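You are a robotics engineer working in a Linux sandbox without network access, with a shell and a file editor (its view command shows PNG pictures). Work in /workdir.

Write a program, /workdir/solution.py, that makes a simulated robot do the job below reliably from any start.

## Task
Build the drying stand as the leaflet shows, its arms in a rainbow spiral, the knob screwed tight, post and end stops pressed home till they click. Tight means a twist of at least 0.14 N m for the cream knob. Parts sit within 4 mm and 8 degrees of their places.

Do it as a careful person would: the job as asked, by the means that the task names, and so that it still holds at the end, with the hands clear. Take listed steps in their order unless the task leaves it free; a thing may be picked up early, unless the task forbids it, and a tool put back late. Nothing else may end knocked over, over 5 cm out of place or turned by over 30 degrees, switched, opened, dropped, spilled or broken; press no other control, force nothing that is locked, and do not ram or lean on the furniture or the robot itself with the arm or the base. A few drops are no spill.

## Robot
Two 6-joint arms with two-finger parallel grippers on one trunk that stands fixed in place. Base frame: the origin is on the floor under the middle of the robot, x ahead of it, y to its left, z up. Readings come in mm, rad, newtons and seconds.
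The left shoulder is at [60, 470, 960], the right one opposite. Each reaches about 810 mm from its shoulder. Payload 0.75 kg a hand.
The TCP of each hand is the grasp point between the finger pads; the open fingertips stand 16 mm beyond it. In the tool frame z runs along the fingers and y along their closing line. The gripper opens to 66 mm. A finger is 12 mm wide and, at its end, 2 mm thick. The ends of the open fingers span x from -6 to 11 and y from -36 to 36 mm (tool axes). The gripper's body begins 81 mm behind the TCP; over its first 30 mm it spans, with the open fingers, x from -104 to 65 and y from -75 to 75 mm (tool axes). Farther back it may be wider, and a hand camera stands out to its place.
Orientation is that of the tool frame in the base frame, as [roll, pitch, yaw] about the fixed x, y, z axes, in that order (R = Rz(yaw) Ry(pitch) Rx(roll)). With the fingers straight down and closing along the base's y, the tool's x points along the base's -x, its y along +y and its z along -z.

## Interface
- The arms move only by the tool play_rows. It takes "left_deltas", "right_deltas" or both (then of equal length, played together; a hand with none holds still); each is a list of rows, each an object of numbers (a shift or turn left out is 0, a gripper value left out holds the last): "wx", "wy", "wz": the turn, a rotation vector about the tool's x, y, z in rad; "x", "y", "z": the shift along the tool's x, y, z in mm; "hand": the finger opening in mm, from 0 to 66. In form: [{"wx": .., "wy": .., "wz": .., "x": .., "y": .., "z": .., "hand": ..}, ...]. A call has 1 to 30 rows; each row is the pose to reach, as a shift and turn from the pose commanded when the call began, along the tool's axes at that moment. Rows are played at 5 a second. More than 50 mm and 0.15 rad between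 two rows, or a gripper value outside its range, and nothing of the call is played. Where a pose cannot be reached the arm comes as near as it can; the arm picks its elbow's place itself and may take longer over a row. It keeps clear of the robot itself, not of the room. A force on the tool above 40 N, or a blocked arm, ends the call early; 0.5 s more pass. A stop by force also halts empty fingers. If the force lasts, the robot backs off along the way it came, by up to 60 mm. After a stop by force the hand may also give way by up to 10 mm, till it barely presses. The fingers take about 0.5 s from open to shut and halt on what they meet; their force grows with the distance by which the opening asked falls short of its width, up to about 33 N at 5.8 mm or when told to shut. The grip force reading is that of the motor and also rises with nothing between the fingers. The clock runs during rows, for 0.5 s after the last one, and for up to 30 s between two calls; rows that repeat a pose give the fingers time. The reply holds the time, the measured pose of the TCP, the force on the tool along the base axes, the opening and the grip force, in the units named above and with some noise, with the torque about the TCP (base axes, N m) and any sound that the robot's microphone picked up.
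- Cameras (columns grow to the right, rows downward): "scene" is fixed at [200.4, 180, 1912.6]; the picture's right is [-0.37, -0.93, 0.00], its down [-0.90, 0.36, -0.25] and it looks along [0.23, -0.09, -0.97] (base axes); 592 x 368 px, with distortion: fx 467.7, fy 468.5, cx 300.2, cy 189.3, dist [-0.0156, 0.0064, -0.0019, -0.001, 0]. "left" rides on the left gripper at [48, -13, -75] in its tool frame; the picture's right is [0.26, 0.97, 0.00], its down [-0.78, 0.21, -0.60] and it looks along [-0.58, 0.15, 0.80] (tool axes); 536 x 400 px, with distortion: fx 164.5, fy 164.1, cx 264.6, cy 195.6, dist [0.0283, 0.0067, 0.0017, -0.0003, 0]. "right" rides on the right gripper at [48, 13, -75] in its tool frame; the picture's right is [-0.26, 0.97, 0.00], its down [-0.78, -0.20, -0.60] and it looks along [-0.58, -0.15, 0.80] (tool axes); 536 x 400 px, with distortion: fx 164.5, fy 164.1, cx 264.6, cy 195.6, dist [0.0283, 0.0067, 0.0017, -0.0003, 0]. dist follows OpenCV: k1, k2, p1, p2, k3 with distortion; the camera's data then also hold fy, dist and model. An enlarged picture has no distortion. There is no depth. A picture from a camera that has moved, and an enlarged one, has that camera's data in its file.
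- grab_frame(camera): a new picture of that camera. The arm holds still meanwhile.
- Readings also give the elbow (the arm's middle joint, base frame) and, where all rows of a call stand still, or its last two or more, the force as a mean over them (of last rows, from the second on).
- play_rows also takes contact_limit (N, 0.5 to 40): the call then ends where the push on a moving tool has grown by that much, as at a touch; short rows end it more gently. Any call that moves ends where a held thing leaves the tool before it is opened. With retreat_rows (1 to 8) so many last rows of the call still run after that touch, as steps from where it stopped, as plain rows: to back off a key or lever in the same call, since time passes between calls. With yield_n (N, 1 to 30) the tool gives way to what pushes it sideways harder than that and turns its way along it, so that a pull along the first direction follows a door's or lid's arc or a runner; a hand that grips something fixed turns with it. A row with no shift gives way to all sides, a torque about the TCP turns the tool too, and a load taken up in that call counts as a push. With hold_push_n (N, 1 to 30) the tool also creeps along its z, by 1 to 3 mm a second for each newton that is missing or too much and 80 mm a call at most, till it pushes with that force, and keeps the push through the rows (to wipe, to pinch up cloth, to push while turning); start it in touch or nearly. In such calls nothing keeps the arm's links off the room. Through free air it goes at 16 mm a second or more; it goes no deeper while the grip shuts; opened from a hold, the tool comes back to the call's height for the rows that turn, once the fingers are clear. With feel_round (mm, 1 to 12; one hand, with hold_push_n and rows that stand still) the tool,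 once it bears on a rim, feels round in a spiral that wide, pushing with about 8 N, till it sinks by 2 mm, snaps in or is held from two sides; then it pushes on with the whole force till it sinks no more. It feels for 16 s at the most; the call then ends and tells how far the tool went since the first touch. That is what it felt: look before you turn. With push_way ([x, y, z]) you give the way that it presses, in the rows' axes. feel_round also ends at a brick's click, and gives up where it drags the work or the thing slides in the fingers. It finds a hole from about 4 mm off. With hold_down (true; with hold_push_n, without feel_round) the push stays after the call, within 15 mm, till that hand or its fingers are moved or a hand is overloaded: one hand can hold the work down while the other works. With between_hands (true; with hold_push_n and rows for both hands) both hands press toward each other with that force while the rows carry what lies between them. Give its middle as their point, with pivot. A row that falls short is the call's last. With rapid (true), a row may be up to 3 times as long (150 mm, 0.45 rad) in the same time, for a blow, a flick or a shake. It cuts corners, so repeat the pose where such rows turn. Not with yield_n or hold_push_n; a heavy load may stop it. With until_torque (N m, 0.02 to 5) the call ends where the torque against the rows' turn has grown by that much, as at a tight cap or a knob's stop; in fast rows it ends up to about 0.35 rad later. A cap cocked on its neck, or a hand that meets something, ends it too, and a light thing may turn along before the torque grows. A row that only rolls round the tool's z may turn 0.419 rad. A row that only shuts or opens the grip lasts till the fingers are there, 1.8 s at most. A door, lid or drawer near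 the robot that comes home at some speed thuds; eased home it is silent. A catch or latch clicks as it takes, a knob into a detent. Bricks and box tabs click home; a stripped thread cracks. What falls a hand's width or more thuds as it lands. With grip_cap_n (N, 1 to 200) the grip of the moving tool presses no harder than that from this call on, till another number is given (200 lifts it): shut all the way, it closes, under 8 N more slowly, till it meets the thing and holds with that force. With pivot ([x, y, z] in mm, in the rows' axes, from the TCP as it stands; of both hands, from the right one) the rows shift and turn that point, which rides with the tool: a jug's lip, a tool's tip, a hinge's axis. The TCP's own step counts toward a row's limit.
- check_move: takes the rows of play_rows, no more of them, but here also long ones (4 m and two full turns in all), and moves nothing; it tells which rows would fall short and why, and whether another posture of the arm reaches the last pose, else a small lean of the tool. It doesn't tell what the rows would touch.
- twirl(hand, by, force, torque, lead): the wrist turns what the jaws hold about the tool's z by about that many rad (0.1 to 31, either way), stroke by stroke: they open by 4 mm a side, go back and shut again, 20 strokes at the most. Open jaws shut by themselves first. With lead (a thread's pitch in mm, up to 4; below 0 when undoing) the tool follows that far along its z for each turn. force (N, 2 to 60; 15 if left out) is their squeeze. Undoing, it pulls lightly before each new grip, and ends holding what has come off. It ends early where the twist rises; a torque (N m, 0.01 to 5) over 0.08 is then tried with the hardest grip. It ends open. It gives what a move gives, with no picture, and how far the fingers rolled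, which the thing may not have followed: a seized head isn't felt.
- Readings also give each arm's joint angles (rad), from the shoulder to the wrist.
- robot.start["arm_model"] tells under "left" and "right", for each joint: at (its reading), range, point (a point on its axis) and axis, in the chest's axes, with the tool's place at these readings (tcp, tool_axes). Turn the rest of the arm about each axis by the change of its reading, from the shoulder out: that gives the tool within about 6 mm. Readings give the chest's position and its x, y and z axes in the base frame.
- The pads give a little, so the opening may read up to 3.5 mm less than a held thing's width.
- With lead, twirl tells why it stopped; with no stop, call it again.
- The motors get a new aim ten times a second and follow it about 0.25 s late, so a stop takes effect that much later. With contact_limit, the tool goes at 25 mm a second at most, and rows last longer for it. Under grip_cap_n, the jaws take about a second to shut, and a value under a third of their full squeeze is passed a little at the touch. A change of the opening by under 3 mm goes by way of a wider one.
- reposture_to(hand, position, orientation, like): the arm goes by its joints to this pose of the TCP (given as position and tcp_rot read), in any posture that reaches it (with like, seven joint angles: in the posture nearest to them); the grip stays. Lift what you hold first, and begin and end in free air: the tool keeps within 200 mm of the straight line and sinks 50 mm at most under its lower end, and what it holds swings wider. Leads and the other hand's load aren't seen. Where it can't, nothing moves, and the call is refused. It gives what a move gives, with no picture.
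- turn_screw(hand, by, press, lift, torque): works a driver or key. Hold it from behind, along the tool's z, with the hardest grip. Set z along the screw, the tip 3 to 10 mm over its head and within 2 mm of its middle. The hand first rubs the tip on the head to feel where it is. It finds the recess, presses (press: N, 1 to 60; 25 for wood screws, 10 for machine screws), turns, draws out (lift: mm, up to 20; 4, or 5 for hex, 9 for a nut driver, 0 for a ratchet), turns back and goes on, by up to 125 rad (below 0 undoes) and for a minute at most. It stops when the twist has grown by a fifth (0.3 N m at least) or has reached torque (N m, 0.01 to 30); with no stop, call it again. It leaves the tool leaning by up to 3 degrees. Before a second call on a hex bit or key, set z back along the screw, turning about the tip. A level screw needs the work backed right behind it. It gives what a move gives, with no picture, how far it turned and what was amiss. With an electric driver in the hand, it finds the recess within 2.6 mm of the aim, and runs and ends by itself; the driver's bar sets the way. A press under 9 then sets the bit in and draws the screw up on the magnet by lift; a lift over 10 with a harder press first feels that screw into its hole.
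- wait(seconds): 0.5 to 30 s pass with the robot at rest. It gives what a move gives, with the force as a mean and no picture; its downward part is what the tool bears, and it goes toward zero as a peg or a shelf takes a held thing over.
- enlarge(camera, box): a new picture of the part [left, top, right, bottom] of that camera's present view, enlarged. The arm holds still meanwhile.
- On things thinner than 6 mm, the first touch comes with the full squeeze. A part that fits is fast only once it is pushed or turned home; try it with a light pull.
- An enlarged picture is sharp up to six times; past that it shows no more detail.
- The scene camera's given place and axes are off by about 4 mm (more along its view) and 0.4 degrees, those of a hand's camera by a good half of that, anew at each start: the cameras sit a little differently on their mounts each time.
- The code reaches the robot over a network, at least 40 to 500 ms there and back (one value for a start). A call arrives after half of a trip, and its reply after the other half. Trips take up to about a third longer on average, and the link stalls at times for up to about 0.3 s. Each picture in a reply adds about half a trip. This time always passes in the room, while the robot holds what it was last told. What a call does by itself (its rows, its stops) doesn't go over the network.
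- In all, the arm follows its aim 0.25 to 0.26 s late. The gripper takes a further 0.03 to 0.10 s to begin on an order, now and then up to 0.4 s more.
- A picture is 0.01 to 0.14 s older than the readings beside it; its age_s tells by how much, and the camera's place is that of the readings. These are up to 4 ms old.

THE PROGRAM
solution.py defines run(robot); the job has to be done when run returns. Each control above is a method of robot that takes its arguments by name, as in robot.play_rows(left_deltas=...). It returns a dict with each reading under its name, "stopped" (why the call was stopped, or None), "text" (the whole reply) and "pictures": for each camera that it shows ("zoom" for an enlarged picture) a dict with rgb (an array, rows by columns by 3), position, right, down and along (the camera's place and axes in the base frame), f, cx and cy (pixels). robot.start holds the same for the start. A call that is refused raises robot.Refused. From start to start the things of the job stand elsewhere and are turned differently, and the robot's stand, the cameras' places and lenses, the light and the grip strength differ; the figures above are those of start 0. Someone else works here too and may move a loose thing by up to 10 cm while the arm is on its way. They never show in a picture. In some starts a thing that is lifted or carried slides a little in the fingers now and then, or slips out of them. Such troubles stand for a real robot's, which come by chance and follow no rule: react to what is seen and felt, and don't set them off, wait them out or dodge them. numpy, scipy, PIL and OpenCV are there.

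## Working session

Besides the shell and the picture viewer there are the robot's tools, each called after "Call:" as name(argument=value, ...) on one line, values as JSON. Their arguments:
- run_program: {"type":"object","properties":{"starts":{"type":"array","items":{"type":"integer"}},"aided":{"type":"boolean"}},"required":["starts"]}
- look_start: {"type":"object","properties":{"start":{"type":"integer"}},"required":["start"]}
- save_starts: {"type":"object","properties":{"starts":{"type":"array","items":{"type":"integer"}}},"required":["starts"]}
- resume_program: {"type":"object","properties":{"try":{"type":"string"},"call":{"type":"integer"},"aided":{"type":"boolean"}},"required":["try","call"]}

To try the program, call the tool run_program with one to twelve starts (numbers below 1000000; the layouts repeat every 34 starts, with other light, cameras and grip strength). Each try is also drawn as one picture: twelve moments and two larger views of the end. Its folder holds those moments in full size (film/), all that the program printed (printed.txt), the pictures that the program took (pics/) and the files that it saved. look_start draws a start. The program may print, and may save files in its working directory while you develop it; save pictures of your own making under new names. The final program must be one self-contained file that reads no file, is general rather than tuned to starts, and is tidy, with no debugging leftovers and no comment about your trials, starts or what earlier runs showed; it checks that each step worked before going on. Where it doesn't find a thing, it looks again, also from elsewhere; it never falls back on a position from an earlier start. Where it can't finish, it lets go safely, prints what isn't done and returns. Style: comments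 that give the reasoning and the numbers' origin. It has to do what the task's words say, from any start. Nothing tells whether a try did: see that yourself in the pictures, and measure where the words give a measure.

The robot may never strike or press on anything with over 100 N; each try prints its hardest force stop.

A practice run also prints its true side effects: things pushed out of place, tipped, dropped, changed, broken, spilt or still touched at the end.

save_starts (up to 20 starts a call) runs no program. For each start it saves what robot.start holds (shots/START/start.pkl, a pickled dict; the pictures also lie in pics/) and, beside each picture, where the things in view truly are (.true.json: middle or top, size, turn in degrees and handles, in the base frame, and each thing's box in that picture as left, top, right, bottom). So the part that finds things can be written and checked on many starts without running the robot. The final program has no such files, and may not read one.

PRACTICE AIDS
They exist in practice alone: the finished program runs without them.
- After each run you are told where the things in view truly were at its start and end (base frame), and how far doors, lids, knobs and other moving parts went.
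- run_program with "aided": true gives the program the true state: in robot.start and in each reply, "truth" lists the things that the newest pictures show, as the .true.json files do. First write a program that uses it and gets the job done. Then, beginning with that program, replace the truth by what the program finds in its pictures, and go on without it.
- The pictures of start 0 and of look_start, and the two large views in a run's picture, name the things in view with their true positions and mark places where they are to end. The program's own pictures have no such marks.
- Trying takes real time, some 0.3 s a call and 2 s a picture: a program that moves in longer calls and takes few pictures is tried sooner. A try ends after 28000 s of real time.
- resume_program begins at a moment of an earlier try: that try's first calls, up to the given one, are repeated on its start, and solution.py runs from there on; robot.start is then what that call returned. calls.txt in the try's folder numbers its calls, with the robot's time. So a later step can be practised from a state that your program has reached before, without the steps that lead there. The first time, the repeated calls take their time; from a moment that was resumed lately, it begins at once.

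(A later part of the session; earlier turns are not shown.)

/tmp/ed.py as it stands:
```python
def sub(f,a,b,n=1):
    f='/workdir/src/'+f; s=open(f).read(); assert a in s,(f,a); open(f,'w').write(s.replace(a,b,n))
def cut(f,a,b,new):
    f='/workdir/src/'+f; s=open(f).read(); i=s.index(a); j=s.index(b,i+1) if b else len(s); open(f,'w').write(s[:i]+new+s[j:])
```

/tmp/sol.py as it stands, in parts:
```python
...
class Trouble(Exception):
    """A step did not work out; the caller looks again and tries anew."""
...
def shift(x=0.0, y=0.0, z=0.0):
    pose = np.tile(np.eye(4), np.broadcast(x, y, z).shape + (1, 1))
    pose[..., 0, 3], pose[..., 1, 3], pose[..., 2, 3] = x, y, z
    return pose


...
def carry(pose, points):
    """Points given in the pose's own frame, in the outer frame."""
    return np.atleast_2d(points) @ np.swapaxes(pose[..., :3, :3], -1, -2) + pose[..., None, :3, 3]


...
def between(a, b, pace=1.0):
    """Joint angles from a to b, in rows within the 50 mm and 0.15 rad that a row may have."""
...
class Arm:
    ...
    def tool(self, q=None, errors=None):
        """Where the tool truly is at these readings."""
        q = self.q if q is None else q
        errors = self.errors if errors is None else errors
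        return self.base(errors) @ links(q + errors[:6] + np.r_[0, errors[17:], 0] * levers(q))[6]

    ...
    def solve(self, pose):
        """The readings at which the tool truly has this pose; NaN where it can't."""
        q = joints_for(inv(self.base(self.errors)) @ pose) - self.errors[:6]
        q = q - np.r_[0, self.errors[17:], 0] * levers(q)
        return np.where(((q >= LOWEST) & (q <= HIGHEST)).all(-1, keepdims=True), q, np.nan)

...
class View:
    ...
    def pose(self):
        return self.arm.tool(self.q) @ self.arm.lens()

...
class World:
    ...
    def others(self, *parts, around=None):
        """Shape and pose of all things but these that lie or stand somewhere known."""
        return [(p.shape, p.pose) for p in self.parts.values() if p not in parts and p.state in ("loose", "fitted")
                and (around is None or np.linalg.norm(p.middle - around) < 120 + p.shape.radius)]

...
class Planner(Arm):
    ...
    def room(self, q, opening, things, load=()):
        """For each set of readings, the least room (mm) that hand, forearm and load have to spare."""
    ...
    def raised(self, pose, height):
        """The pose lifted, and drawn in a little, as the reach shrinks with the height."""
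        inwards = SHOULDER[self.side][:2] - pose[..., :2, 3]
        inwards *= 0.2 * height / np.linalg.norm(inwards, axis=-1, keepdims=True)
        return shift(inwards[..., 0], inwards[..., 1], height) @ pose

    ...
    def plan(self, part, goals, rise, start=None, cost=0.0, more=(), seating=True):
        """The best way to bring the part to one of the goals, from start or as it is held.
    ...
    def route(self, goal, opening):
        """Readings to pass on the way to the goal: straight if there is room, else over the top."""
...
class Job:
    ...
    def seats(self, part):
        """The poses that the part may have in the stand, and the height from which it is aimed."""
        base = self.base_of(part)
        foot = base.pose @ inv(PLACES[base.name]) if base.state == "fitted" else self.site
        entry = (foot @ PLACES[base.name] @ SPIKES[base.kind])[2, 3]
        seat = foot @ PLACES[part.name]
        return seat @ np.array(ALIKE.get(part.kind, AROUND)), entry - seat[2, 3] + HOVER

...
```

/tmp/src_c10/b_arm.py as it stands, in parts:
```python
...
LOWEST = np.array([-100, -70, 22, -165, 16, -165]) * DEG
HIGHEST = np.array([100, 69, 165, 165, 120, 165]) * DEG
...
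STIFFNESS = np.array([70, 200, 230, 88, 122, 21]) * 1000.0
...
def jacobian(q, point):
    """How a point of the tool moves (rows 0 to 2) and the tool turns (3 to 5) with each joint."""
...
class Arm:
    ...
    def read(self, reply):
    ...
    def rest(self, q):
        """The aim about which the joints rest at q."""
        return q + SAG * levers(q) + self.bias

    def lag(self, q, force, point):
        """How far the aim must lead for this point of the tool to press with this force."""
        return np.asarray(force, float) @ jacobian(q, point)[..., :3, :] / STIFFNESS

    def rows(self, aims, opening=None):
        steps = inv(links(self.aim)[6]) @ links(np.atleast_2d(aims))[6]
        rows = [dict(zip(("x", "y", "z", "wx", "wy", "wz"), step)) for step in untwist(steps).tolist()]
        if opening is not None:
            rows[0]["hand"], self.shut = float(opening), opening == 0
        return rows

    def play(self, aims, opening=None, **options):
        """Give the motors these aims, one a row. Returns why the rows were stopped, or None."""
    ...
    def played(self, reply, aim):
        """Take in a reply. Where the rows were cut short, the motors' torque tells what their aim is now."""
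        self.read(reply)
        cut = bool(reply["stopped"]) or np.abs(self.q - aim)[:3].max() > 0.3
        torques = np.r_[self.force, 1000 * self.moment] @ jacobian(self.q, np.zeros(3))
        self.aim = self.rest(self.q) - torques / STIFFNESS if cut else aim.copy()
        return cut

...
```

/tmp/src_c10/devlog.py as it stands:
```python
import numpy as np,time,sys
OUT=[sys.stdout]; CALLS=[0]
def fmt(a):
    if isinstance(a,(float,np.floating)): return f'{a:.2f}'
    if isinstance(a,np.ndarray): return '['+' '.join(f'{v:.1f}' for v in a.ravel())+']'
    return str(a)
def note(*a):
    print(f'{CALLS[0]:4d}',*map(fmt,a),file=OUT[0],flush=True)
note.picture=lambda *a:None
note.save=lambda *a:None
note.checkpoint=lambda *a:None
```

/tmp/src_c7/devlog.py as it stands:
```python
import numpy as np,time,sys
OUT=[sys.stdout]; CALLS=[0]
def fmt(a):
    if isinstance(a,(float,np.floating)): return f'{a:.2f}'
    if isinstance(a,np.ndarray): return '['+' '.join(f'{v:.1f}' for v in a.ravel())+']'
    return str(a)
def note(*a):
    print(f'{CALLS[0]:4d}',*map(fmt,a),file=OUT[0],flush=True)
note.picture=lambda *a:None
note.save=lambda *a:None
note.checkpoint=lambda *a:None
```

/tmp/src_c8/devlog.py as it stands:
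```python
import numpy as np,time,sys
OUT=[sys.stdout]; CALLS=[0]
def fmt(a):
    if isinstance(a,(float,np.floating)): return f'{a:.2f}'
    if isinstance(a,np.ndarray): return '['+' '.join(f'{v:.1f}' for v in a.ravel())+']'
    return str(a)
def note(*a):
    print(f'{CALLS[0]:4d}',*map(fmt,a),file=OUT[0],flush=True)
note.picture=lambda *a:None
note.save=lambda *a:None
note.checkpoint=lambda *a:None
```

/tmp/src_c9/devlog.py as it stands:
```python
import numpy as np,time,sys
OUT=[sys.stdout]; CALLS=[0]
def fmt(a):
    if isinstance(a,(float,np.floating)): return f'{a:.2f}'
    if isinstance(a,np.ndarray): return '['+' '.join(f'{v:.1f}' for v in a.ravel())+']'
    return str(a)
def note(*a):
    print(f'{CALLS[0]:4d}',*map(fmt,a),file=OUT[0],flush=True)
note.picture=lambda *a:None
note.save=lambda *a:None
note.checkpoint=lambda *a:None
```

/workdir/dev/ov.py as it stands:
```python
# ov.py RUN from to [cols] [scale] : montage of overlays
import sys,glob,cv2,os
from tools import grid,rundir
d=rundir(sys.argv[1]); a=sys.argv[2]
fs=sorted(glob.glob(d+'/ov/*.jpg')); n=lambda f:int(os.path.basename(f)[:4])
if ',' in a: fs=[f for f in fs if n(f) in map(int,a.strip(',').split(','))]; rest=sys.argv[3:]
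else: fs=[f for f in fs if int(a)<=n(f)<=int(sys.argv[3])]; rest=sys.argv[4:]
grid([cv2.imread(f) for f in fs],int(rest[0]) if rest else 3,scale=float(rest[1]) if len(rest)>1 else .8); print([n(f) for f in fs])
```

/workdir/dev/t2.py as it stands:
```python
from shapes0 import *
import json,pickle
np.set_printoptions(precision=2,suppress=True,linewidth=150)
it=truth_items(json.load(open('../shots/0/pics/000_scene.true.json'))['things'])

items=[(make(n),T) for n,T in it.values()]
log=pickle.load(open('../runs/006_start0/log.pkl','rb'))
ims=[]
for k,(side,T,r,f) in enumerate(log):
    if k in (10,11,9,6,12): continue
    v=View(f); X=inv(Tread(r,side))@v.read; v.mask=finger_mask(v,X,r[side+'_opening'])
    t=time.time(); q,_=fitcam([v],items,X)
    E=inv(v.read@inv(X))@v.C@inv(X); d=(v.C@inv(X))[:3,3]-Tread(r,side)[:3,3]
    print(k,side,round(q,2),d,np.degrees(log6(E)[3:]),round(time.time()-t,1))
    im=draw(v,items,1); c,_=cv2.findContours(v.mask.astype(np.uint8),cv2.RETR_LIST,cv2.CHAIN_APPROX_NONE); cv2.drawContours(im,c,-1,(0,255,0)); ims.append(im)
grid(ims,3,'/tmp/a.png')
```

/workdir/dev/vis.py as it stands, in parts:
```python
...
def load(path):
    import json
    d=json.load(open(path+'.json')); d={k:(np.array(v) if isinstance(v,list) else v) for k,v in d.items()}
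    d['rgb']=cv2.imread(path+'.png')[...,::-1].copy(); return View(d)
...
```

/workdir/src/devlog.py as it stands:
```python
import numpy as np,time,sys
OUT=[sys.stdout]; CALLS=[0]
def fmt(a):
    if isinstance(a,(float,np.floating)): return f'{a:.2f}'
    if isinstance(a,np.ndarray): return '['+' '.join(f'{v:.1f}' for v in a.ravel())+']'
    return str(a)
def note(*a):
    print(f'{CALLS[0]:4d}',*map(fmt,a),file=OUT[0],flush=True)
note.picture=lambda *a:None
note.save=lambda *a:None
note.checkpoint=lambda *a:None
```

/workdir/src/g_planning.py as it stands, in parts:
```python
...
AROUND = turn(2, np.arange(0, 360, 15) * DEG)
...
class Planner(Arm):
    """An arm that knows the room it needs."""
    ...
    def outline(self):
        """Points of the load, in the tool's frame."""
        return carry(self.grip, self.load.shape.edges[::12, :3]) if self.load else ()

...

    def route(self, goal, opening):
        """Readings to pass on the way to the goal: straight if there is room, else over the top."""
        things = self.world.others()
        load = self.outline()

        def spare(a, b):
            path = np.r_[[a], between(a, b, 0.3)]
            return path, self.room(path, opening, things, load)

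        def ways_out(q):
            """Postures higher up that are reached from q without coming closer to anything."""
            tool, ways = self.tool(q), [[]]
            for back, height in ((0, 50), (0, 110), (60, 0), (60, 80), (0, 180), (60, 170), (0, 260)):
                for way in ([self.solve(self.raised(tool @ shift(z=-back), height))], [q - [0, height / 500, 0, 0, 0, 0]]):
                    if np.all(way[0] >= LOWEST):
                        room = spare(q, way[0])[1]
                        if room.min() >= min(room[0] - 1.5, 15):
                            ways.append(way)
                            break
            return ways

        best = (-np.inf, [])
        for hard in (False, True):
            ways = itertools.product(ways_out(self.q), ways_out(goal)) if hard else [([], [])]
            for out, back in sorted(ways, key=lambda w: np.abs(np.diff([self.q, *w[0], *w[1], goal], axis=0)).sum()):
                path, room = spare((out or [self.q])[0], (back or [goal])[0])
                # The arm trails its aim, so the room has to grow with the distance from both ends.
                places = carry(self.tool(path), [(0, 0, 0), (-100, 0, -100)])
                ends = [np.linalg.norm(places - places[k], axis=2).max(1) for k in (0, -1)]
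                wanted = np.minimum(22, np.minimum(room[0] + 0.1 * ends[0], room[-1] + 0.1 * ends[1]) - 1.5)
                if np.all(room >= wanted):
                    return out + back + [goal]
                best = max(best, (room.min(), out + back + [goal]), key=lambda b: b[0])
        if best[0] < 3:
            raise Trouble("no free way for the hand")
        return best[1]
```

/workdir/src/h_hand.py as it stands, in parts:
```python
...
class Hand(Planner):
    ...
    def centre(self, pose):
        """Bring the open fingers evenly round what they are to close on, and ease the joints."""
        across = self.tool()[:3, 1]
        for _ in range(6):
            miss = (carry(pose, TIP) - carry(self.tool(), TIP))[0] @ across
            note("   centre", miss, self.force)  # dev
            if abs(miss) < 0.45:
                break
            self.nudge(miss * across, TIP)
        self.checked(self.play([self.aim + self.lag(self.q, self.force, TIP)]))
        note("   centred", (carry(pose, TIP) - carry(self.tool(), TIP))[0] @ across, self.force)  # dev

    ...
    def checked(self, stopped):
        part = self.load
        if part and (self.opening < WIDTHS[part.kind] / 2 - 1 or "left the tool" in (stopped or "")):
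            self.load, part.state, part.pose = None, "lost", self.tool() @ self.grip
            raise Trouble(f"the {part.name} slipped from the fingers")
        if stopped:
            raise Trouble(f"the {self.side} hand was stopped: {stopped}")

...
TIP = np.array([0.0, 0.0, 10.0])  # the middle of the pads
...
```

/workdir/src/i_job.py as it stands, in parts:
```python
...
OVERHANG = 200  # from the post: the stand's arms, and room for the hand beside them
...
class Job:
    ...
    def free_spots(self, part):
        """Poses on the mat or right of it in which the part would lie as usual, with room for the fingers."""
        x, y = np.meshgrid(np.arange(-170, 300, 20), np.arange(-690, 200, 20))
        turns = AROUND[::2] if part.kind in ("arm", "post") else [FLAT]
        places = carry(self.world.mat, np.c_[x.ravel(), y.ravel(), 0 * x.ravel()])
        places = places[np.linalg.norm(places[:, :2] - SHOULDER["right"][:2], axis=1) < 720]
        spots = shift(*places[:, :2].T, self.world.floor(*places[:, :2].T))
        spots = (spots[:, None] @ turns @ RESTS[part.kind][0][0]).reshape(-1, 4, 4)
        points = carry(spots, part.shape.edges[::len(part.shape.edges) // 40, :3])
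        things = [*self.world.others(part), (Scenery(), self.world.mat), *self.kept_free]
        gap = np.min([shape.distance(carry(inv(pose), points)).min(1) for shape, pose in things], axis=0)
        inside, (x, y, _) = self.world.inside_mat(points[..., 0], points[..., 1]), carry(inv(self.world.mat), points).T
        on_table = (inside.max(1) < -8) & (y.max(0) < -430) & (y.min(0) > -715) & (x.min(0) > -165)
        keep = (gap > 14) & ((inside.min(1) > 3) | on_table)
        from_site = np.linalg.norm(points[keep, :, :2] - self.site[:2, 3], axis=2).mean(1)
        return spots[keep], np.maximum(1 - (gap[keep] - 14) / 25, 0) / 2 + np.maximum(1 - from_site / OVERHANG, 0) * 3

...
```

```bash
cd /workdir/dev; export PYTHONPATH=$PYTHONPATH:/workdir/src:/workdir/dev; cat > /tmp/cases.py <<'E'
import pickle,glob,sys,re
from harness import *
def ck(s,before):
    f=sorted(glob.glob(f'/workdir/dev/ck/068_start{s}_*.pkl'),key=lambda f:int(f.split('_')[-1][:-4]))
    return pickle.load(open([x for x in f if int(x.split('_')[-1][:-4])<before][-1],'rb'))[0]
def viewq(s,n): return pickle.load(open(f'/workdir/runs/068_start{s}/ov/{n:04d}.pkl','rb'))[3]['q']
def case(s):
    before,pic,nxt,back={16:(570,570,'collar',0),9:(1071,1066,"blue arm's stop",65),8:(1023,1017,"orange arm's stop",65)}[s]
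    job=ck(s,before); h=job.right; p=h.load; p.pose=job.seats(p)[0][0]; p.state='fitted'; h.load=None
    h.q=viewq(s,pic); h.q=h.solve(h.tool()@shift(z=-back)) if back else h.q; h.opening=62 if back else 22
    n=job.parts[nxt]; plan=h.plan(n,*job.seats(n)); goal=h.solve(n.pose@plan[1]@shift(z=-STAND_OFF))
    return job,h,goal,max(h.opening,WIDTHS[n.kind]+20)
E
cat > /tmp/t.py <<'E'
import sys; sys.path.insert(0,'/tmp')
from cases import *
np.set_printoptions(precision=1,suppress=True,linewidth=160)
for s in (16,9,8):
    job,h,goal,op=case(s); th=job.world.others()
    print('==',s,'site',job.site[:2,3])
    for nm,q in (('from',h.q),('goal',goal)):
        T=h.tool(q); print(nm,q/DEG,T[:3,3],'z',T[:3,2].round(2),'room',h.room(q,op,th))
        for back, height in ((0, 50), (0, 110), (60, 0), (60, 80), (0, 180), (60, 170), (0, 260)):
            o=[]
            for way in (h.solve(h.raised(T@shift(z=-back),height)), q-[0,height/500,0,0,0,0]):
                if np.all(way>=LOWEST): r=h.room(np.r_[[q],between(q,way,.3)],op,th); o.append((round(r.min(),1),round(r[-1],1)))
                else: o.append(None)
            print('   ',back,height,o)
    t=time.time()
    try: print(len(h.route(goal,op)))
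    except Trouble as e: print(e,time.time()-t)
    try: print('park',len(h.route(h.solve(PARKED),0)))
    except Trouble as e: print('park',e)
E
python3 /tmp/t.py 2>&1 | sed 's/np.float64//g'
```

```text
== 16 site [ 452.4 -562.9]
from [-13.8  29.   63.   -2.   95.5  10.2] [ 509.8 -591.5  984.2] z [-0.1  0.1 -1. ] room [37.9]
    0 50 [((37.9), (40.0)), ((37.9), (40.0))]
    0 110 [((37.9), (40.0)), ((37.9), (40.0))]
    60 0 [((37.9), (40.0)), ((37.9), (37.9))]
    60 80 [None, ((37.9), (40.0))]
    0 180 [None, ((37.9), (40.0))]
    60 170 [None, ((37.9), (40.0))]
    0 260 [None, ((37.9), (40.0))]
goal [-22.7  44.1  69.7  -3.8  54.6  -1.7] [ 570.6 -704.2  813.5] z [ 0.2 -0.1 -1. ] room [6.]
    0 50 [((-12.7), (-11.5)), ((-6.7), (-0.1))]
    0 110 [((-11.4), (17.2)), ((-6.6), (35.0))]
    60 0 [((-12.7), (-12.7)), ((6.0), (6.0))]
    60 80 [((-10.1), (30.6)), ((-6.5), (14.7))]
    0 180 [((-9.3), (40.0)), ((-6.5), (40.0))]
    60 170 [((-7.6), (40.0)), ((-6.5), (40.0))]
    0 260 [((-7.0), (40.0)), ((-6.5), (40.0))]
no free way for the hand 0.3840644359588623
park 1
== 9 site [ 455.7 -483.1]
from [-57.3  19.1 115.3  52.5  89.3 -54.5] [ 346.3 -623.6  929.4] z [ 0.5  0.8 -0.4] room [40.]
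    0 50 [((40.0), (40.0)), ((40.0), (40.0))]
    0 110 [((40.0), (40.0)), ((40.0), (40.0))]
    60 0 [((40.0), (40.0)), ((40.0), (40.0))]
    60 80 [((40.0), (40.0)), ((40.0), (40.0))]
    0 180 [((40.0), (40.0)), ((40.0), (40.0))]
    60 170 [((40.0), (40.0)), ((40.0), (40.0))]
    0 260 [((40.0), (40.0)), ((40.0), (40.0))]
goal [-12.1  42.3  74.6  -3.5  47.2   8.1] [ 607.9 -597.7  811.5] z [ 0.2 -0.1 -1. ] room [13.5]
    0 50 [((-3.1), (-3.0)), ((5.3), (10.4))]
    0 110 [((-0.5), (12.6)), ((5.4), (38.6))]
    60 0 [((-5.7), (-5.7)), ((13.5), (13.5))]
    60 80 [((-1.0), (25.6)), ((5.5), (22.8))]
    0 180 [((1.5), (40.0)), ((5.5), (40.0))]
    60 170 [((2.9), (40.0)), ((5.5), (40.0))]
    0 260 [((4.9), (40.0)), ((5.5), (40.0))]
no free way for the hand 0.47285914421081543
park 1
== 8 site [ 466.6 -483.6]
from [-26.   67.7  37.4  62.8 110.2 -25.8] [ 584.4 -538.4  872.2] z [-0.   0.9 -0.3] room [10.9]
    0 50 [((7.0), (16.0)), ((10.9), (19.4))]
    0 110 [((3.4), (3.4)), ((10.9), (36.5))]
    60 0 [None, ((10.9), (10.9))]
    60 80 [None, ((10.9), (28.7))]
    0 180 [((9.8), (40.0)), ((10.9), (40.0))]
    60 170 [None, ((10.9), (40.0))]
    0 260 [None, ((10.9), (40.0))]
goal [31.  34.6 86.2  0.9 54.8  0.7] [ 482.1 -213.9  819.7] z [ 0.1  0.  -1. ] room [40.]
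    0 50 [((40.0), (40.0)), ((40.0), (40.0))]
    0 110 [((40.0), (40.0)), ((40.0), (40.0))]
    60 0 [((40.0), (40.0)), ((40.0), (40.0))]
    60 80 [((40.0), (40.0)), ((40.0), (40.0))]
    0 180 [((40.0), (40.0)), ((40.0), (40.0))]
    60 170 [((40.0), (40.0)), ((40.0), (40.0))]
    0 260 [((40.0), (40.0)), ((40.0), (40.0))]
2
park 2
```

```bash
cd /workdir; cp -r src /tmp/src_c11; cat > /tmp/e.py <<'E'
from ed import *
cut('g_planning.py','''    def route(self, goal, opening):''',None,'''    def route(self, goal, opening):
        """Readings to pass on the way to the goal: straight if there is room, else over the top,
        and from under the stand's arms by a step aside before that."""
        things, load = self.world.others(), self.outline()

        def spare(a, b):
            path = np.r_[[a], between(a, b, 0.3)]
            return path, self.room(path, opening, things, load)

        def free(a, b):
            """Is b reached from a without coming closer to anything?"""
            if not np.all((b >= np.minimum(a, LOWEST)) & (b <= np.maximum(a, HIGHEST))):
                return False
            room = spare(a, b)[1]
            return room.min() >= min(room[0] - 1.5, max(room[0] / 2, 8), 15)

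        def ups(q, steps):
            for back, height in steps:
                ways = self.solve(self.raised(self.tool(q) @ shift(z=-back), height)), q - [0, height / 500, 0, 0, 0, 0]
                yield from itertools.islice((way for way in ways if free(q, way)), 1)

        def ways_out(q, effort):
            steps = (0, 50), (0, 110), (60, 0), (60, 80), (0, 180), (60, 170), (0, 260)
            ways = [[], *([up] for up in ups(q, steps if effort else ()))]
            if effort > 1:
                asides = [*(q + np.outer([-0.5, -0.3, -0.15, 0.15, 0.3, 0.5], np.eye(6)[0])),
                          *(self.solve(shift(*far * way[:3, 0]) @ self.tool(q)) for far in (25, 70, 140) for way in AROUND[::3])]
                ways += [[aside, up] for aside in asides if free(q, aside) for up in ups(aside, steps[4::2])]
            return ways

        best = (-np.inf, [])
        for effort in range(3):
            ways = itertools.product(ways_out(self.q, effort), ways_out(goal, effort))
            ways = sorted(([self.q, *out], [*back[::-1], goal]) for out, back in ways) if False else ways
            for out, back in sorted(ways, key=lambda w: np.abs(np.diff([self.q, *w[0], *w[1][::-1], goal], axis=0)).sum())[:300]:
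                path, room = spare([self.q, *out][-1], [goal, *back][-1])
                # The arm trails its aim, so the room has to grow with the distance from both ends.
                places = carry(self.tool(path), [(0, 0, 0), (-100, 0, -100)])
                ends = [np.linalg.norm(places - places[k], axis=2).max(1) for k in (0, -1)]
                wanted = np.minimum(22, np.minimum(room[0] + 0.1 * ends[0], room[-1] + 0.1 * ends[1]) - 1.5)
                corners = [*out, *back[::-1], goal]
                if np.all(room >= wanted):
                    return corners
                best = max(best, (room.min(), corners), key=lambda b: b[0])
            if effort and best[0] > 10:
                break
        if best[0] < 0:
            raise Trouble("no free way for the hand")
        return best[1]
''')
sub('g_planning.py','''            ways = sorted(([self.q, *out], [*back[::-1], goal]) for out, back in ways) if False else ways
''','')
sub('h_hand.py','''        self.checked(self.play([self.aim + self.lag(self.q, self.force, TIP)]))
''','''        self.checked(self.play([self.aim - 0.7 * self.felt_lag() * [1, 1, 1, 0, 0, 0]]))
''')
sub('b_arm.py','''        torques = np.r_[self.force, 1000 * self.moment] @ jacobian(self.q, np.zeros(3))
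        self.aim = self.rest(self.q) - torques / STIFFNESS if cut else aim.copy()
''','''        self.aim = self.rest(self.q) + self.felt_lag() if cut else aim.copy()
''')
sub('b_arm.py','''    def rows(self, aims''','''    def felt_lag(self):
        """How far the aim leads now, by the motors' torque."""
        return -np.r_[self.force, 1000 * self.moment] @ jacobian(self.q, np.zeros(3)) / STIFFNESS

    def rows(self, aims''')
sub('i_job.py','np.maximum(1 - from_site / OVERHANG, 0) * 3','np.maximum(1 - from_site / (1.4 * OVERHANG), 0) * 4')
E
PYTHONPATH=/tmp python3 /tmp/e.py; cd dev; export PYTHONPATH=$PYTHONPATH:/workdir/src:/workdir/dev; cat > /tmp/t.py <<'E'
import sys; sys.path.insert(0,'/tmp')
from cases import *
import importlib.util
src=open('/tmp/src_c11/g_planning.py').read(); ns={}; exec(src,ns); old=ns['Planner'].route
np.set_printoptions(precision=1,suppress=True,linewidth=160)
rng=np.random.default_rng(0)
def show(h,goal,op,f):
    t=time.time()
    try:
        c=f(h,goal,op); th=h.world.others()
        r=[float(h.room(np.r_[[a],between(a,b,.3)],op,th).min().round(1)) for a,b in itertools.pairwise([h.q,*c])]
        return r,round(time.time()-t,1)
    except Trouble as e: return 'FAIL',round(time.time()-t,1)
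for s in (16,9,8):
    job,h,goal,op=case(s); q0=h.q.copy()
    for k in range(3 if s!=8 else 14):
        if k:
            q=h.solve(shift(*rng.normal(0,5,3))@h.tool(q0))
            if not np.isfinite(q).all(): continue
            h.q=q
        print(s,h.room(h.q,op,job.world.others()),'old',show(h,goal,op,old),'new',show(h,goal,op,Planner.route),flush=True)
E
python3 /tmp/t.py; grep -n "move" ../runs/068_start8/log.txt | awk '$2>=1008 && $2<=1030' | cut -c1-150
```

```text
16 [37.9] old ('FAIL', 0.4) new ([27.8, 28.6, 6.0], 1.6)
16 [40.] old ('FAIL', 0.4) new ([27.8, 12.5, 6.0], 1.6)
16 [39.7] old ('FAIL', 0.4) new ([26.9, 12.5, 6.0], 1.6)
9 [40.] old ('FAIL', 0.5) new ([40.0, 40.0, 13.5], 1.6)
9 [35.4] old ('FAIL', 0.5) new ([33.8, 40.0, 13.5], 1.8)
9 [40.] old ('FAIL', 0.5) new ([40.0, 40.0, 13.5], 1.7)
8 [10.9] old ([10.9, 40.0], 0.3) new ([10.9, 40.0], 0.3)
8 [1.1] old ([0.0, 35.2], 0.5) new ([0.0, 35.2], 0.5)
8 [7.3] old ([7.3, 23.3], 0.4) new ([7.3, 23.3], 0.5)
8 [7.] old ([6.3, 23.9], 0.4) new ([6.3, 23.9], 0.4)
8 [6.] old ([6.0, 39.1], 0.4) new ([6.0, 39.1], 0.5)
8 [5.9] old ([5.9, 38.6], 0.5) new ([5.9, 38.6], 0.5)
8 [10.2] old ([10.2, 25.2], 0.4) new ([10.2, 25.2], 0.4)
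8 [7.5] old ([7.5, 40.0], 0.4) new ([7.5, 40.0], 0.4)
8 [3.4] old ([3.4, 22.8], 0.3) new ([3.4, 22.8], 0.3)
```

```bash
cd /workdir; awk '$1>=1008 && $1<=1026' runs/068_start8/log.txt | cut -c1-160; awk '$1>=1070' runs/068_start8/log.txt | grep -v fetch | uniq -f1 | tail -12 | cut -c1-160; sed -n 1020,1026p runs/068_start8/calls.txt | cut -c1-200
```

```text
1008    move right 18 [1.9 6.8 -12.3 12.7 2.8 17.2] bias [1.8 -8.8 -5.7 -6.2 4.8 1.3] [-7.9 4.7 2.1]
1009   look_at red arm's stop 0.74 0.74 [-0.5 0.5 1.0] [0.4 0.2 2.4]
1010    move right 4 [-4.0 0.1 -0.4 10.8 2.2 -2.1] bias [2.5 -6.1 -10.6 -1.1 5.9 8.2] [4.8 -2.4 -0.8]
1011   look_at red arm's stop 0.66 0.72 [-0.1 0.1 0.1] [0.2 -0.1 -0.8]
1012    move right 5 [-0.8 -12.7 6.3 3.0 -1.7 3.5] bias [0.9 -6.1 -10.8 3.2 6.8 7.3] [8.6 -3.9 -3.6]
1012    settle [0.8 -0.4 5.3]
1013    settle [0.1 -0.4 2.5]
1014    settle [0.3 -0.9 -1.5]
1015    settle [-1.3 0.0 -0.6]
1016    settle [-0.9 0.0 -0.8]
1017   look_at red arm's stop 0.56 0.43 [0.2 0.6 -0.3] [-0.3 0.5 -2.8]
1017    centre -0.82 [-1.5 0.2 -1.1]
1018    centre -0.76 [-7.7 3.3 1.8]
1019    centre -0.28 [-8.2 3.8 2.5]
1020    centred -5.22 [1.5 -0.1 0.5]
1021 REPLY  heard: pop, snap
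1021   pinched 29.70 [1.4 -0.6 0.1] ['pop', 'snap']
1023    move right 9 [-0.1 8.0 -13.7 8.6 4.7 9.1] bias [0.9 -6.1 -10.8 3.2 6.8 7.3] [-8.3 4.6 2.4]
1023 STEP orange arm's stop
1023 fetch orange arm's stop 0.08 None
1023 TROUBLE no free way for the hand
1024 fetch orange arm's stop 0.08 None
1024 TROUBLE no free way for the hand
1025 fetch orange arm's stop 0.08 None
1025 TROUBLE no free way for the hand
1026 fetch orange arm's stop 0.08 None
1026 TROUBLE no free way for the hand
1070 TROUBLE no free way for the hand
1071 STEP blue arm's stop
1071 TROUBLE no free way for the hand
1077 STEP purple arm's stop
1077 TROUBLE no free way for the hand
1083 STEP knob again
1083 TROUBLE no free way for the hand
1090    move left 2 [-49.8 -6.3 -57.2 75.1 3.6 -63.5] bias [-66.2 56.9 5.0 24.4 39.3 -20.1] [-3.6 -0.6 -2.3]
1090 TROUBLE no free way for the hand
1096 UNDONE ["the orange arm's stop is not in its place", "the yellow arm's stop is not in its place", "the green arm's stop is not in its place", "the blue arm
1096 END real 2926 clock 1649.40
1020 1510.0 s play_rows
1021 1516.5 s play_rows
1022 1517.9 s play_rows
1023 1520.5 s play_rows
1024 1522.2 s play_rows
1025 1523.8 s play_rows
1026 1525.5 s play_rows
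```

View /workdir/runs/068_start8/film.png

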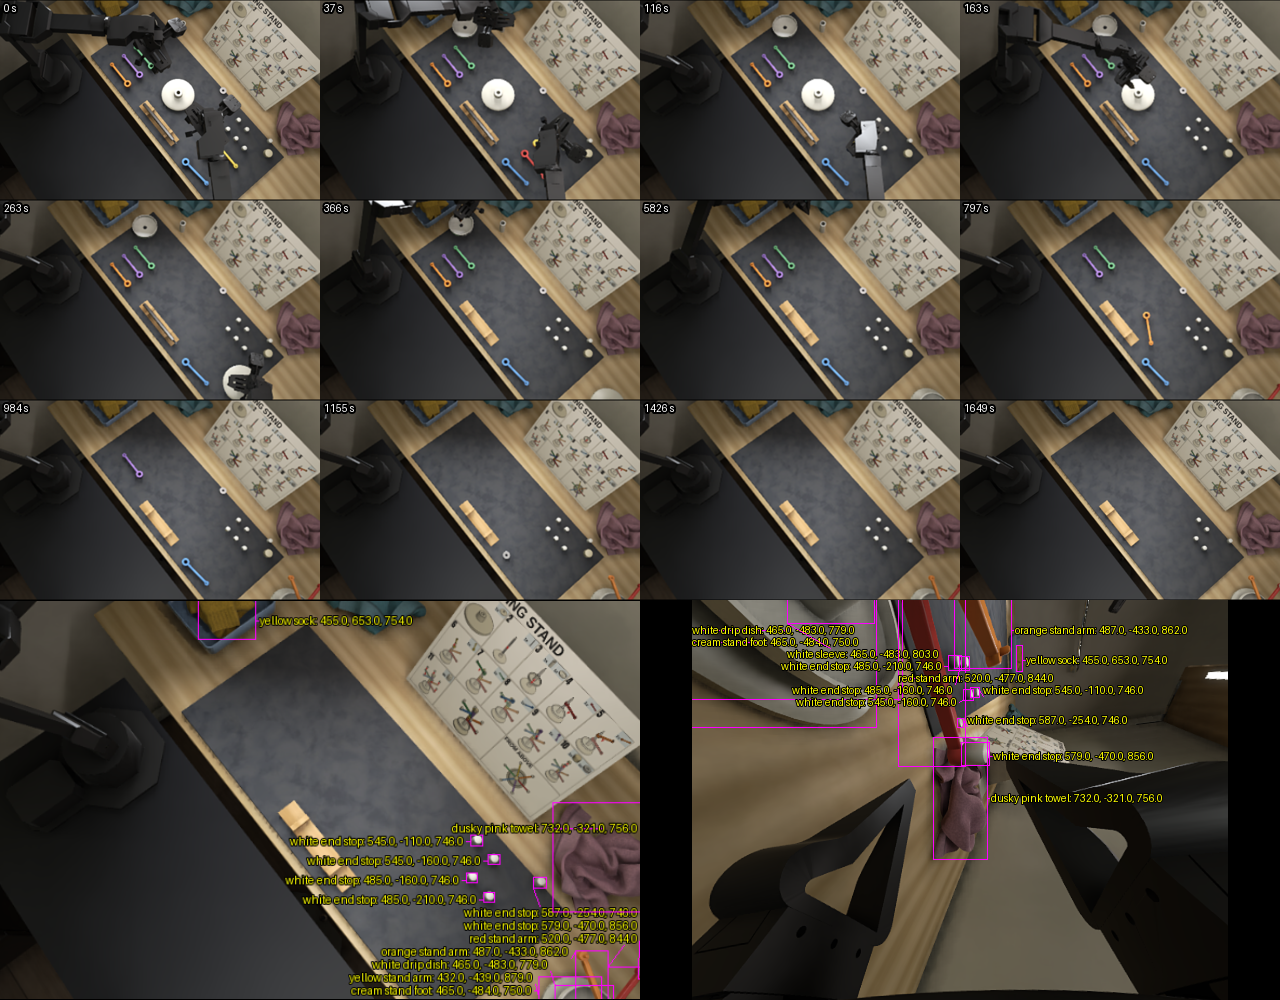

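```bash
cd /workdir; awk '$1>=100 && $1<=175' runs/068_start8/log.txt | cut -c1-175; grep "move left" runs/068_start8/log.txt | awk '$1>175' | cut -c1-130 | awk 'NR%4==0' | head -30
```

```text
 100    move right 9 [2.7 9.3 -6.0 -2.5 2.1 6.0] bias [-2.5 -3.2 0.9 2.3 -0.1 -7.2] [0.2 -0.2 -1.6]
 101    move left 20 [2.6 -2.9 4.4 -6.5 -1.4 4.6] bias [0.0 1.8 -1.9 -1.0 1.2 -0.3] [-3.9 2.1 1.6]
 102   look_at foot 0.93 0.93 [-0.2 -0.6 -0.2] [0.1 -0.2 -2.5]
 103    move left 4 [-1.0 -0.9 2.1 -5.9 -3.1 4.2] bias [1.0 0.7 -0.1 -3.6 0.7 1.5] [-4.9 3.1 1.9]
 104   look_at foot 0.82 0.78 [0.2 0.1 -0.2] [-0.0 -0.0 -1.6]
 105    move left 5 [-5.6 6.9 3.9 3.6 -6.9 -3.4] bias [0.6 0.3 0.7 -6.0 -0.6 3.2] [-5.2 4.0 9.4]
 105    settle [-2.8 -0.1 -4.6]
 106    settle [-3.1 0.3 -4.5]
 107    settle [-3.5 1.0 -4.7]
 108    settle [-3.4 0.9 -4.7]
 109    settle [-3.5 0.8 -4.6]
 110    settle [-3.4 0.9 -4.6]
 111    settle [-3.4 0.9 -4.6]
 113   look_at foot 0.81 0.79 [0.1 0.1 0.1] [0.1 0.0 0.7]
 114 REPLY stopped in row 1 (left hand): the force on the tool passed its limit at 40 N (the readings are from after the stop)
 114   closed 39.60
 115 TROUBLE the fingers missed the foot
 116    move left 6 [-26.0 58.0 22.9 14.6 -8.1 -1.1] bias [0.6 0.3 0.7 -6.0 -0.6 3.2] [5.4 -2.9 -2.9]
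 116 lane [422.6 131.1 380.6 -74.7 380.3 -314.7 470.0 -484.9] []
 116 slide left 0.67 [422.6 131.1 735.8] [380.6 -74.7 736.0]
 117    move left 4 [-15.6 46.7 15.4 3.0 -2.0 -1.7] bias [-9.7 12.3 9.9 -0.1 -3.8 2.8] [5.1 -2.8 -1.9]
 118   look_at foot 0.92 0.92 [0.2 0.2 -0.1] [-0.1 0.0 0.1]
 119    move left 7 [-8.7 41.8 9.5 -4.8 0.2 4.5] bias [-16.0 24.3 16.1 1.1 -4.6 2.1] [-3.0 2.4 1.5]
 120   look_at foot 0.86 0.84 [0.1 -0.1 0.1] [0.0 0.0 0.1]
 121    move left 9 [-12.0 47.9 21.9 -8.3 -11.4 7.7] bias [-19.5 36.3 16.1 -0.9 -4.5 3.9] [-6.4 8.4 15.1]
 121    settle [-16.1 4.7 -29.4]
 122    settle [-16.5 5.2 -29.3]
 123    settle [-16.2 4.6 -29.3]
 124    settle [-14.4 2.0 -29.3]
 125    settle [-13.7 1.3 -29.3]
 126    settle [-12.8 0.6 -29.2]
 127    settle [-12.6 0.3 -29.1]
 129   look_at foot 0.86 0.88 [-0.0 0.1 0.1] [0.0 0.0 0.0]
 130 REPLY stopped in row 1 (left hand): the force on the tool passed its limit at 43 N (the readings are from after the stop)
 130   closed 19.30
 131 TROUBLE the fingers missed the foot
 132    move left 6 [-3.3 65.9 26.4 27.0 22.6 -12.6] bias [-19.5 36.3 16.1 -0.9 -4.5 3.9] [4.4 -3.6 -2.8]
 132 lane [422.9 131.2 380.6 -74.7 380.3 -314.7 470.0 -484.9] []
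 132 slide left 0.67 [422.9 131.2 735.9] [380.6 -74.7 736.0]
 133    move left 3 [-1.9 60.8 8.6 19.3 16.7 -6.7] bias [-20.8 48.3 26.6 9.9 4.5 -1.2] [-1.6 0.8 1.0]
 134   look_at foot 0.90 0.90 [-0.0 0.2 -0.4] [-0.1 0.0 -0.1]
 135    move left 7 [0.2 50.2 21.7 0.3 4.9 -0.6] bias [-21.5 60.3 26.6 17.7 11.2 -3.8] [-3.6 2.5 2.0]
 136   look_at foot 0.87 0.86 [-0.1 -0.1 -0.0] [0.1 -0.0 -0.0]
 137    move left 10 [1.5 32.3 37.6 -15.0 -10.0 14.6] bias [-21.4 72.3 26.6 17.8 13.2 -4.1] [-4.7 3.2 2.9]
 137    settle [-14.6 11.2 -25.8]
 138    settle [-12.0 10.4 -23.9]
 139    settle [-7.7 6.7 -19.7]
 140    settle [-3.1 2.2 -16.2]
 141    settle [-2.5 1.6 -15.5]
 142    settle [-0.9 0.1 -14.4]
 143    settle [-12.3 10.1 -23.2]
 145   look_at foot 0.86 0.85 [0.0 -0.0 0.1] [0.0 -0.0 0.0]
 146   closed 31.70
 147 REPLY stopped in row 5 (left hand): the held thing left the tool
 147    move left 23 [-355.8 402.3 -736.2 359.9 251.8 -894.7] bias [-21.4 72.3 26.6 17.8 13.2 -4.1] [2.0 -1.8 0.3]
 147 TROUBLE the foot slipped from the fingers
 148    move left 3 [-10.5 -1.1 -10.8 7.5 10.4 -2.5] bias [-21.4 72.3 26.6 17.8 13.2 -4.1] [0.4 -0.1 -3.1]
 151    move left 21 [-3.2 6.6 0.1 -14.4 -1.7 17.2] bias [-25.6 71.9 22.3 20.8 17.3 -5.1] [-4.1 5.2 0.3]
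 155    move left 33 [-4.6 1.6 12.0 3.1 -7.6 -0.5] bias [-26.9 74.5 22.3 15.0 16.6 1.8] [-5.5 4.1 0.4]
 157 found foot 0.85 [423.1 130.5 735.5] 0.13
 157 lane [423.1 130.5 380.6 -74.7 380.3 -314.7 470.0 -484.9] []
 157 slide left 0.67 [423.1 130.5 735.5] [380.6 -74.7 736.0]
 158    move left 13 [2.2 -6.1 -8.4 21.3 2.4 -23.5] bias [-28.7 75.1 27.1 16.3 13.6 1.6] [4.4 -3.3 -2.5]
 159   look_at foot 0.90 0.90 [0.2 -0.2 0.2] [0.1 -0.0 -1.1]
 160    move left 4 [3.3 -1.5 3.4 10.8 0.9 -9.3] bias [-27.8 72.7 23.7 24.8 14.6 -7.8] [-3.9 2.6 1.8]
 161   look_at foot 0.86 0.83 [-0.1 0.0 -0.1] [0.0 0.0 -0.6]
 162    move left 5 [-0.1 6.3 3.7 7.0 -1.5 -4.7] bias [-26.5 72.1 25.1 29.1 14.9 -11.5] [-4.7 4.1 6.1]
 162    settle [-1.6 2.3 -4.3]
 163    settle [-1.7 2.5 -4.2]
 164    settle [-1.8 2.4 -4.2]
 165    settle [-1.9 2.4 -4.1]
 166    settle [-1.9 2.4 -4.1]
 167    settle [-2.1 2.6 -4.1]
 168    settle [-2.1 2.5 -4.2]
 170   look_at foot 0.80 0.73 [0.1 0.1 0.2] [0.1 0.0 -0.6]
 171   closed 34.00
 172    move left 22 [-36.2 -28.1 22.1 -69.3 -37.9 22.4] bias [-26.5 72.1 25.1 29.1 14.9 -11.5] [-5.7 17.7 -4.5]
 172    drag [-43.6 -205.3 0.3] 17.39 [-5.7 17.7 -4.5] 31.50 6.45
 244    move left 4 [14.1 -0.8 -9.1 42.5 11.3 -9.2] bias [-32.7 58.2 17.6 53.1 26.3 -30.7] [-4.1 0.6 1.3]
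 255    move left 21 [-5.4 -9.1 -15.5 15.3 -11.4 -4.1] bias [-33.2 53.2 1.3 86.4 37.1 -45.7] [-5.8 -1.4 1.1]
 266    move left 6 [16.0 0.9 19.0 29.9 -2.8 -22.0] bias [-28.1 51.8 -3.9 101.3 35.8 -50.1] [-2.7 -0.7 4.4]
 283    move left 35 [-2.7 10.5 -1.2 -20.6 14.1 22.4] bias [-35.8 48.9 -11.7 99.4 34.3 -46.5] [6.8 -0.6 -1.7]
 299    move left 6 [0.3 -4.8 7.7 18.7 3.9 -20.7] bias [-30.7 49.2 -9.4 111.7 37.8 -55.6] [5.2 0.6 -3.0]
 309    move left 10 [2.8 -0.9 7.7 7.1 7.8 -2.7] bias [-36.3 48.9 -13.9 104.3 36.9 -49.8] [5.8 -0.6 -2.2]
 321    move left 28 [7.1 21.0 50.3 -142.4 -38.4 81.8] bias [-31.7 46.7 -7.7 114.6 40.8 -57.4] [-4.7 6.9 0.1]
 328    move left 21 [-85.4 -8.9 -77.5 12.3 39.1 -53.1] bias [-28.9 59.4 25.6 90.6 13.8 -33.4] [3.5 1.5 0.6]
 382    move left 5 [5.0 -12.6 -9.3 19.5 -9.5 -21.8] bias [-31.5 56.6 9.5 114.0 12.1 -60.0] [6.5 -0.2 -2.4]
 393    move left 26 [-0.6 -5.0 -6.1 20.4 2.7 -23.1] bias [-30.2 55.8 0.5 108.8 11.4 -50.9] [7.2 -0.3 -2.4]
 404    move left 20 [6.0 20.1 30.5 -149.1 -10.1 87.1] bias [-30.4 52.2 0.1 113.6 8.0 -55.5] [-3.7 5.3 0.7]
 411    move left 23 [-83.1 -15.9 -77.9 26.0 55.9 -56.3] bias [-29.1 61.8 29.1 77.6 -3.6 -31.5] [4.0 0.9 1.0]
 502    move left 18 [6.6 5.3 13.9 -103.2 3.4 105.7] bias [-26.3 44.0 0.9 76.0 21.7 -43.5] [-1.6 3.4 0.8]
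 515    move left 6 [0.7 -1.5 1.0 1.7 10.9 -2.6] bias [-18.2 50.7 8.2 49.0 40.2 -11.0] [3.0 -2.3 -3.5]
 523    move left 6 [-5.0 0.0 10.0 -35.5 -14.4 4.2] bias [-25.2 59.5 32.6 25.7 20.5 7.2] [5.3 -6.4 -2.7]
 617    move left 6 [10.8 2.2 -5.8 10.3 0.3 -2.3] bias [-28.4 62.5 22.5 33.4 30.6 -5.2] [-0.9 0.7 1.9]
 627    move left 5 [-1.0 2.3 14.5 -24.8 -6.5 -0.8] bias [-29.4 66.3 32.1 13.0 15.7 9.6] [0.6 0.2 2.7]
 702    move left 18 [29.5 9.3 -1.2 -11.1 7.4 22.3] bias [-53.7 56.3 12.8 29.1 31.0 -14.4] [0.5 -0.5 1.5]
 714    move left 36 [3.5 1.5 39.1 -39.6 -34.1 15.6] bias [-33.1 62.3 14.3 27.4 36.0 -1.4] [-4.4 5.3 0.4]
 721    move left 20 [-77.8 -15.0 -79.8 99.1 22.8 -92.3] bias [-30.5 64.6 33.6 0.1 16.8 8.1] [3.9 1.0 1.3]
 768    move left 6 [-0.2 -9.9 13.4 3.3 -12.5 8.4] bias [-30.8 66.1 35.7 11.1 11.9 -1.7] [9.5 -6.8 -2.6]
 775    move left 6 [-0.4 -3.0 -2.1 -15.6 8.7 1.0] bias [-30.0 61.5 41.8 -11.6 12.0 15.5] [3.5 -5.8 -3.3]
1090    move left 2 [-49.8 -6.3 -57.2 75.1 3.6 -63.5] bias [-66.2 56.9 5.0 24.4 39.3 -20.1] [-3.6 -0.6 -2.3]
```

```bash
cd /workdir/dev; export PYTHONPATH=$PYTHONPATH:/workdir/src:/workdir/dev; python3 - <<'E'
s=open('/tmp/t.py').read(); s=s[:s.index('for s in (16')]
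s+='''
job,h,goal,op=case(8); q0=h.q.copy(); th=job.world.others()
for y in (-5.2,5.2,9):
  for d in (0,1):
    h.q=h.solve(h.tool(q0)@shift(y=y))-d*np.array([-0.1,8.0,-13.7,8.6,4.7,9.1])/1000
    print(y,d,h.q/DEG,h.room(h.q,op,th),'old',show(h,goal,op,old),'new',show(h,goal,op,Planner.route),flush=True)
'''
open('/tmp/t2.py','w').write(s)
E
python3 /tmp/t2.py
```

```text
-5.2 0 [-26.2  68.6  36.5  62.8 110.3 -25.9] [12.] old ([11.6, 25.1], 0.4) new ([11.6, 40.0], 0.4)
-5.2 1 [-26.2  68.2  37.3  62.3 110.  -26.4] [11.1] old ([10.6, 22.7], 0.3) new ([10.6, 22.7], 0.3)
5.2 0 [-25.9  66.8  38.2  62.9 110.1 -25.7] [8.9] old ([8.9, 23.6], 0.4) new ([8.9, 23.6], 0.4)
5.2 1 [-25.9  66.4  39.   62.4 109.8 -26.2] [8.7] old ([8.7, 23.2], 0.4) new ([8.7, 23.2], 0.5)
9 0 [-25.8  66.2  38.8  63.  110.  -25.6] [7.7] old ([7.7, 23.9], 0.4) new ([7.7, 23.9], 0.4)
9 1 [-25.7  65.8  39.5  62.5 109.7 -26.1] [7.4] old ([7.4, 23.5], 0.4) new ([7.4, 23.5], 0.4)
```

```bash
cd /workdir/dev; export PYTHONPATH=$PYTHONPATH:/workdir/src:/workdir/dev; python3 - <<'E'
s=open('/tmp/t.py').read(); s=s[:s.index('for s in (16')]
s+='''
job,h,goal,op=case(8); q0=h.q.copy(); th=job.world.others()
for k in range(24):
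    h.q=q0+rng.normal(0,.02,6)
    a,b=show(h,goal,op,old),show(h,goal,op,Planner.route)
    if 'FAIL' in (a[0],b[0]): print(h.q/DEG,h.room(h.q,op,th),'old',a,'new',b,flush=True)
'''
open('/tmp/t2.py','w').write(s)
E
python3 /tmp/t2.py; grep -n '"foot"' -A2 ../src/c_shapes.py; python3 ov.py 068_start8 104,113,170,1017 | tail -1; cd ..; cat > /tmp/t3.py <<'E'
import glob,re,numpy as np
for f in sorted(glob.glob('runs/068_*/log.txt')):
    E={'left':[],'right':[]}
    for l in open(f):
        t=l.replace('[',' ').replace(']',' ').split()
        if len(t)>10 and t[1]=='move': E[t[2]].append([float(x) for x in t[11:17]])
    print(f[5:17],*[np.abs(E[s]).max(0).round() for s in E])
E
python3 /tmp/t3.py
```

```text
[-24.5  68.8  36.6  61.4 109.5 -25.8] [9.6] old ('FAIL', 0.8) new ([9.1, 24.1, 32.6], 2.1)
[-25.5  68.9  37.2  64.4 109.4 -25.4] [11.1] old ('FAIL', 0.8) new ([10.8, 20.5, 31.2, 40.0], 4.0)
[-24.5  68.6  37.7  62.5 111.8 -23.6] [4.7] old ('FAIL', 0.9) new ([4.7, 17.1, 30.9], 2.3)
[-24.   69.2  37.8  61.5 110.2 -25.1] [13.2] old ('FAIL', 0.8) new ('FAIL', 5.4)
[-24.2  69.2  38.1  60.3 110.2 -25. ] [11.9] old ('FAIL', 0.8) new ('FAIL', 5.2)
[-24.9  67.   39.5  61.3 109.4 -24.7] [3.8] old ('FAIL', 0.8) new ([3.8, 20.9, 31.1], 2.1)
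[-25.1  68.7  37.5  61.2 110.  -26.7] [10.] old ('FAIL', 0.8) new ('FAIL', 5.3)
[-25.6  69.2  37.4  64.  111.8 -24.5] [10.3] old ('FAIL', 0.8) new ('FAIL', 5.0)
173:    "foot": Shape().turned([(0, 1.8), (70, 1.8), (70, 11.1), (19, 14), (17.06, 39), (16.06, 40), (0, 40)], smooth=[3])
174-    .turned([(9, 40), (7.27, 40), (7.27, 35)], hexagon=True).block(70, 13).block(18.5, BOSS_HEIGHT),
175-    "post": Shape().turned([(0, 0), (5.7, 0), (7, 2), (7, 189), (4.2, STUD_START), (0, STUD_START)], hexagon=True)
[104, 113, 170, 1017]
068_start12/ [10.  5.  7.  5.  7. 12.] [14. 11. 13. 11.  8. 16.]
068_start13/ [3. 6. 6. 6. 5. 6.] [ 5.  7. 17. 10.  8.  9.]
068_start15/ [5. 7. 8. 9. 5. 6.] [39. 27. 30. 61. 41. 44.]
068_start16/ [3. 4. 5. 3. 5. 4.] [ 5.  5. 10.  8.  7.  7.]
068_start17/ [2. 4. 4. 5. 5. 5.] [ 6.  8. 17. 11. 10.  8.]
068_start18/ [4. 5. 8. 5. 6. 5.] [ 7.  8. 11.  9.  8.  8.]
068_start19/ [5. 7. 9. 6. 7. 7.] [ 8.  8. 10.  8.  8.  9.]
068_start8/l [ 66.  75.  42. 125.  44.  65.] [ 4. 12. 20. 14. 14.  8.]
068_start9/l [4. 8. 5. 4. 4. 6.] [11. 11. 17. 16. 11. 31.]
```

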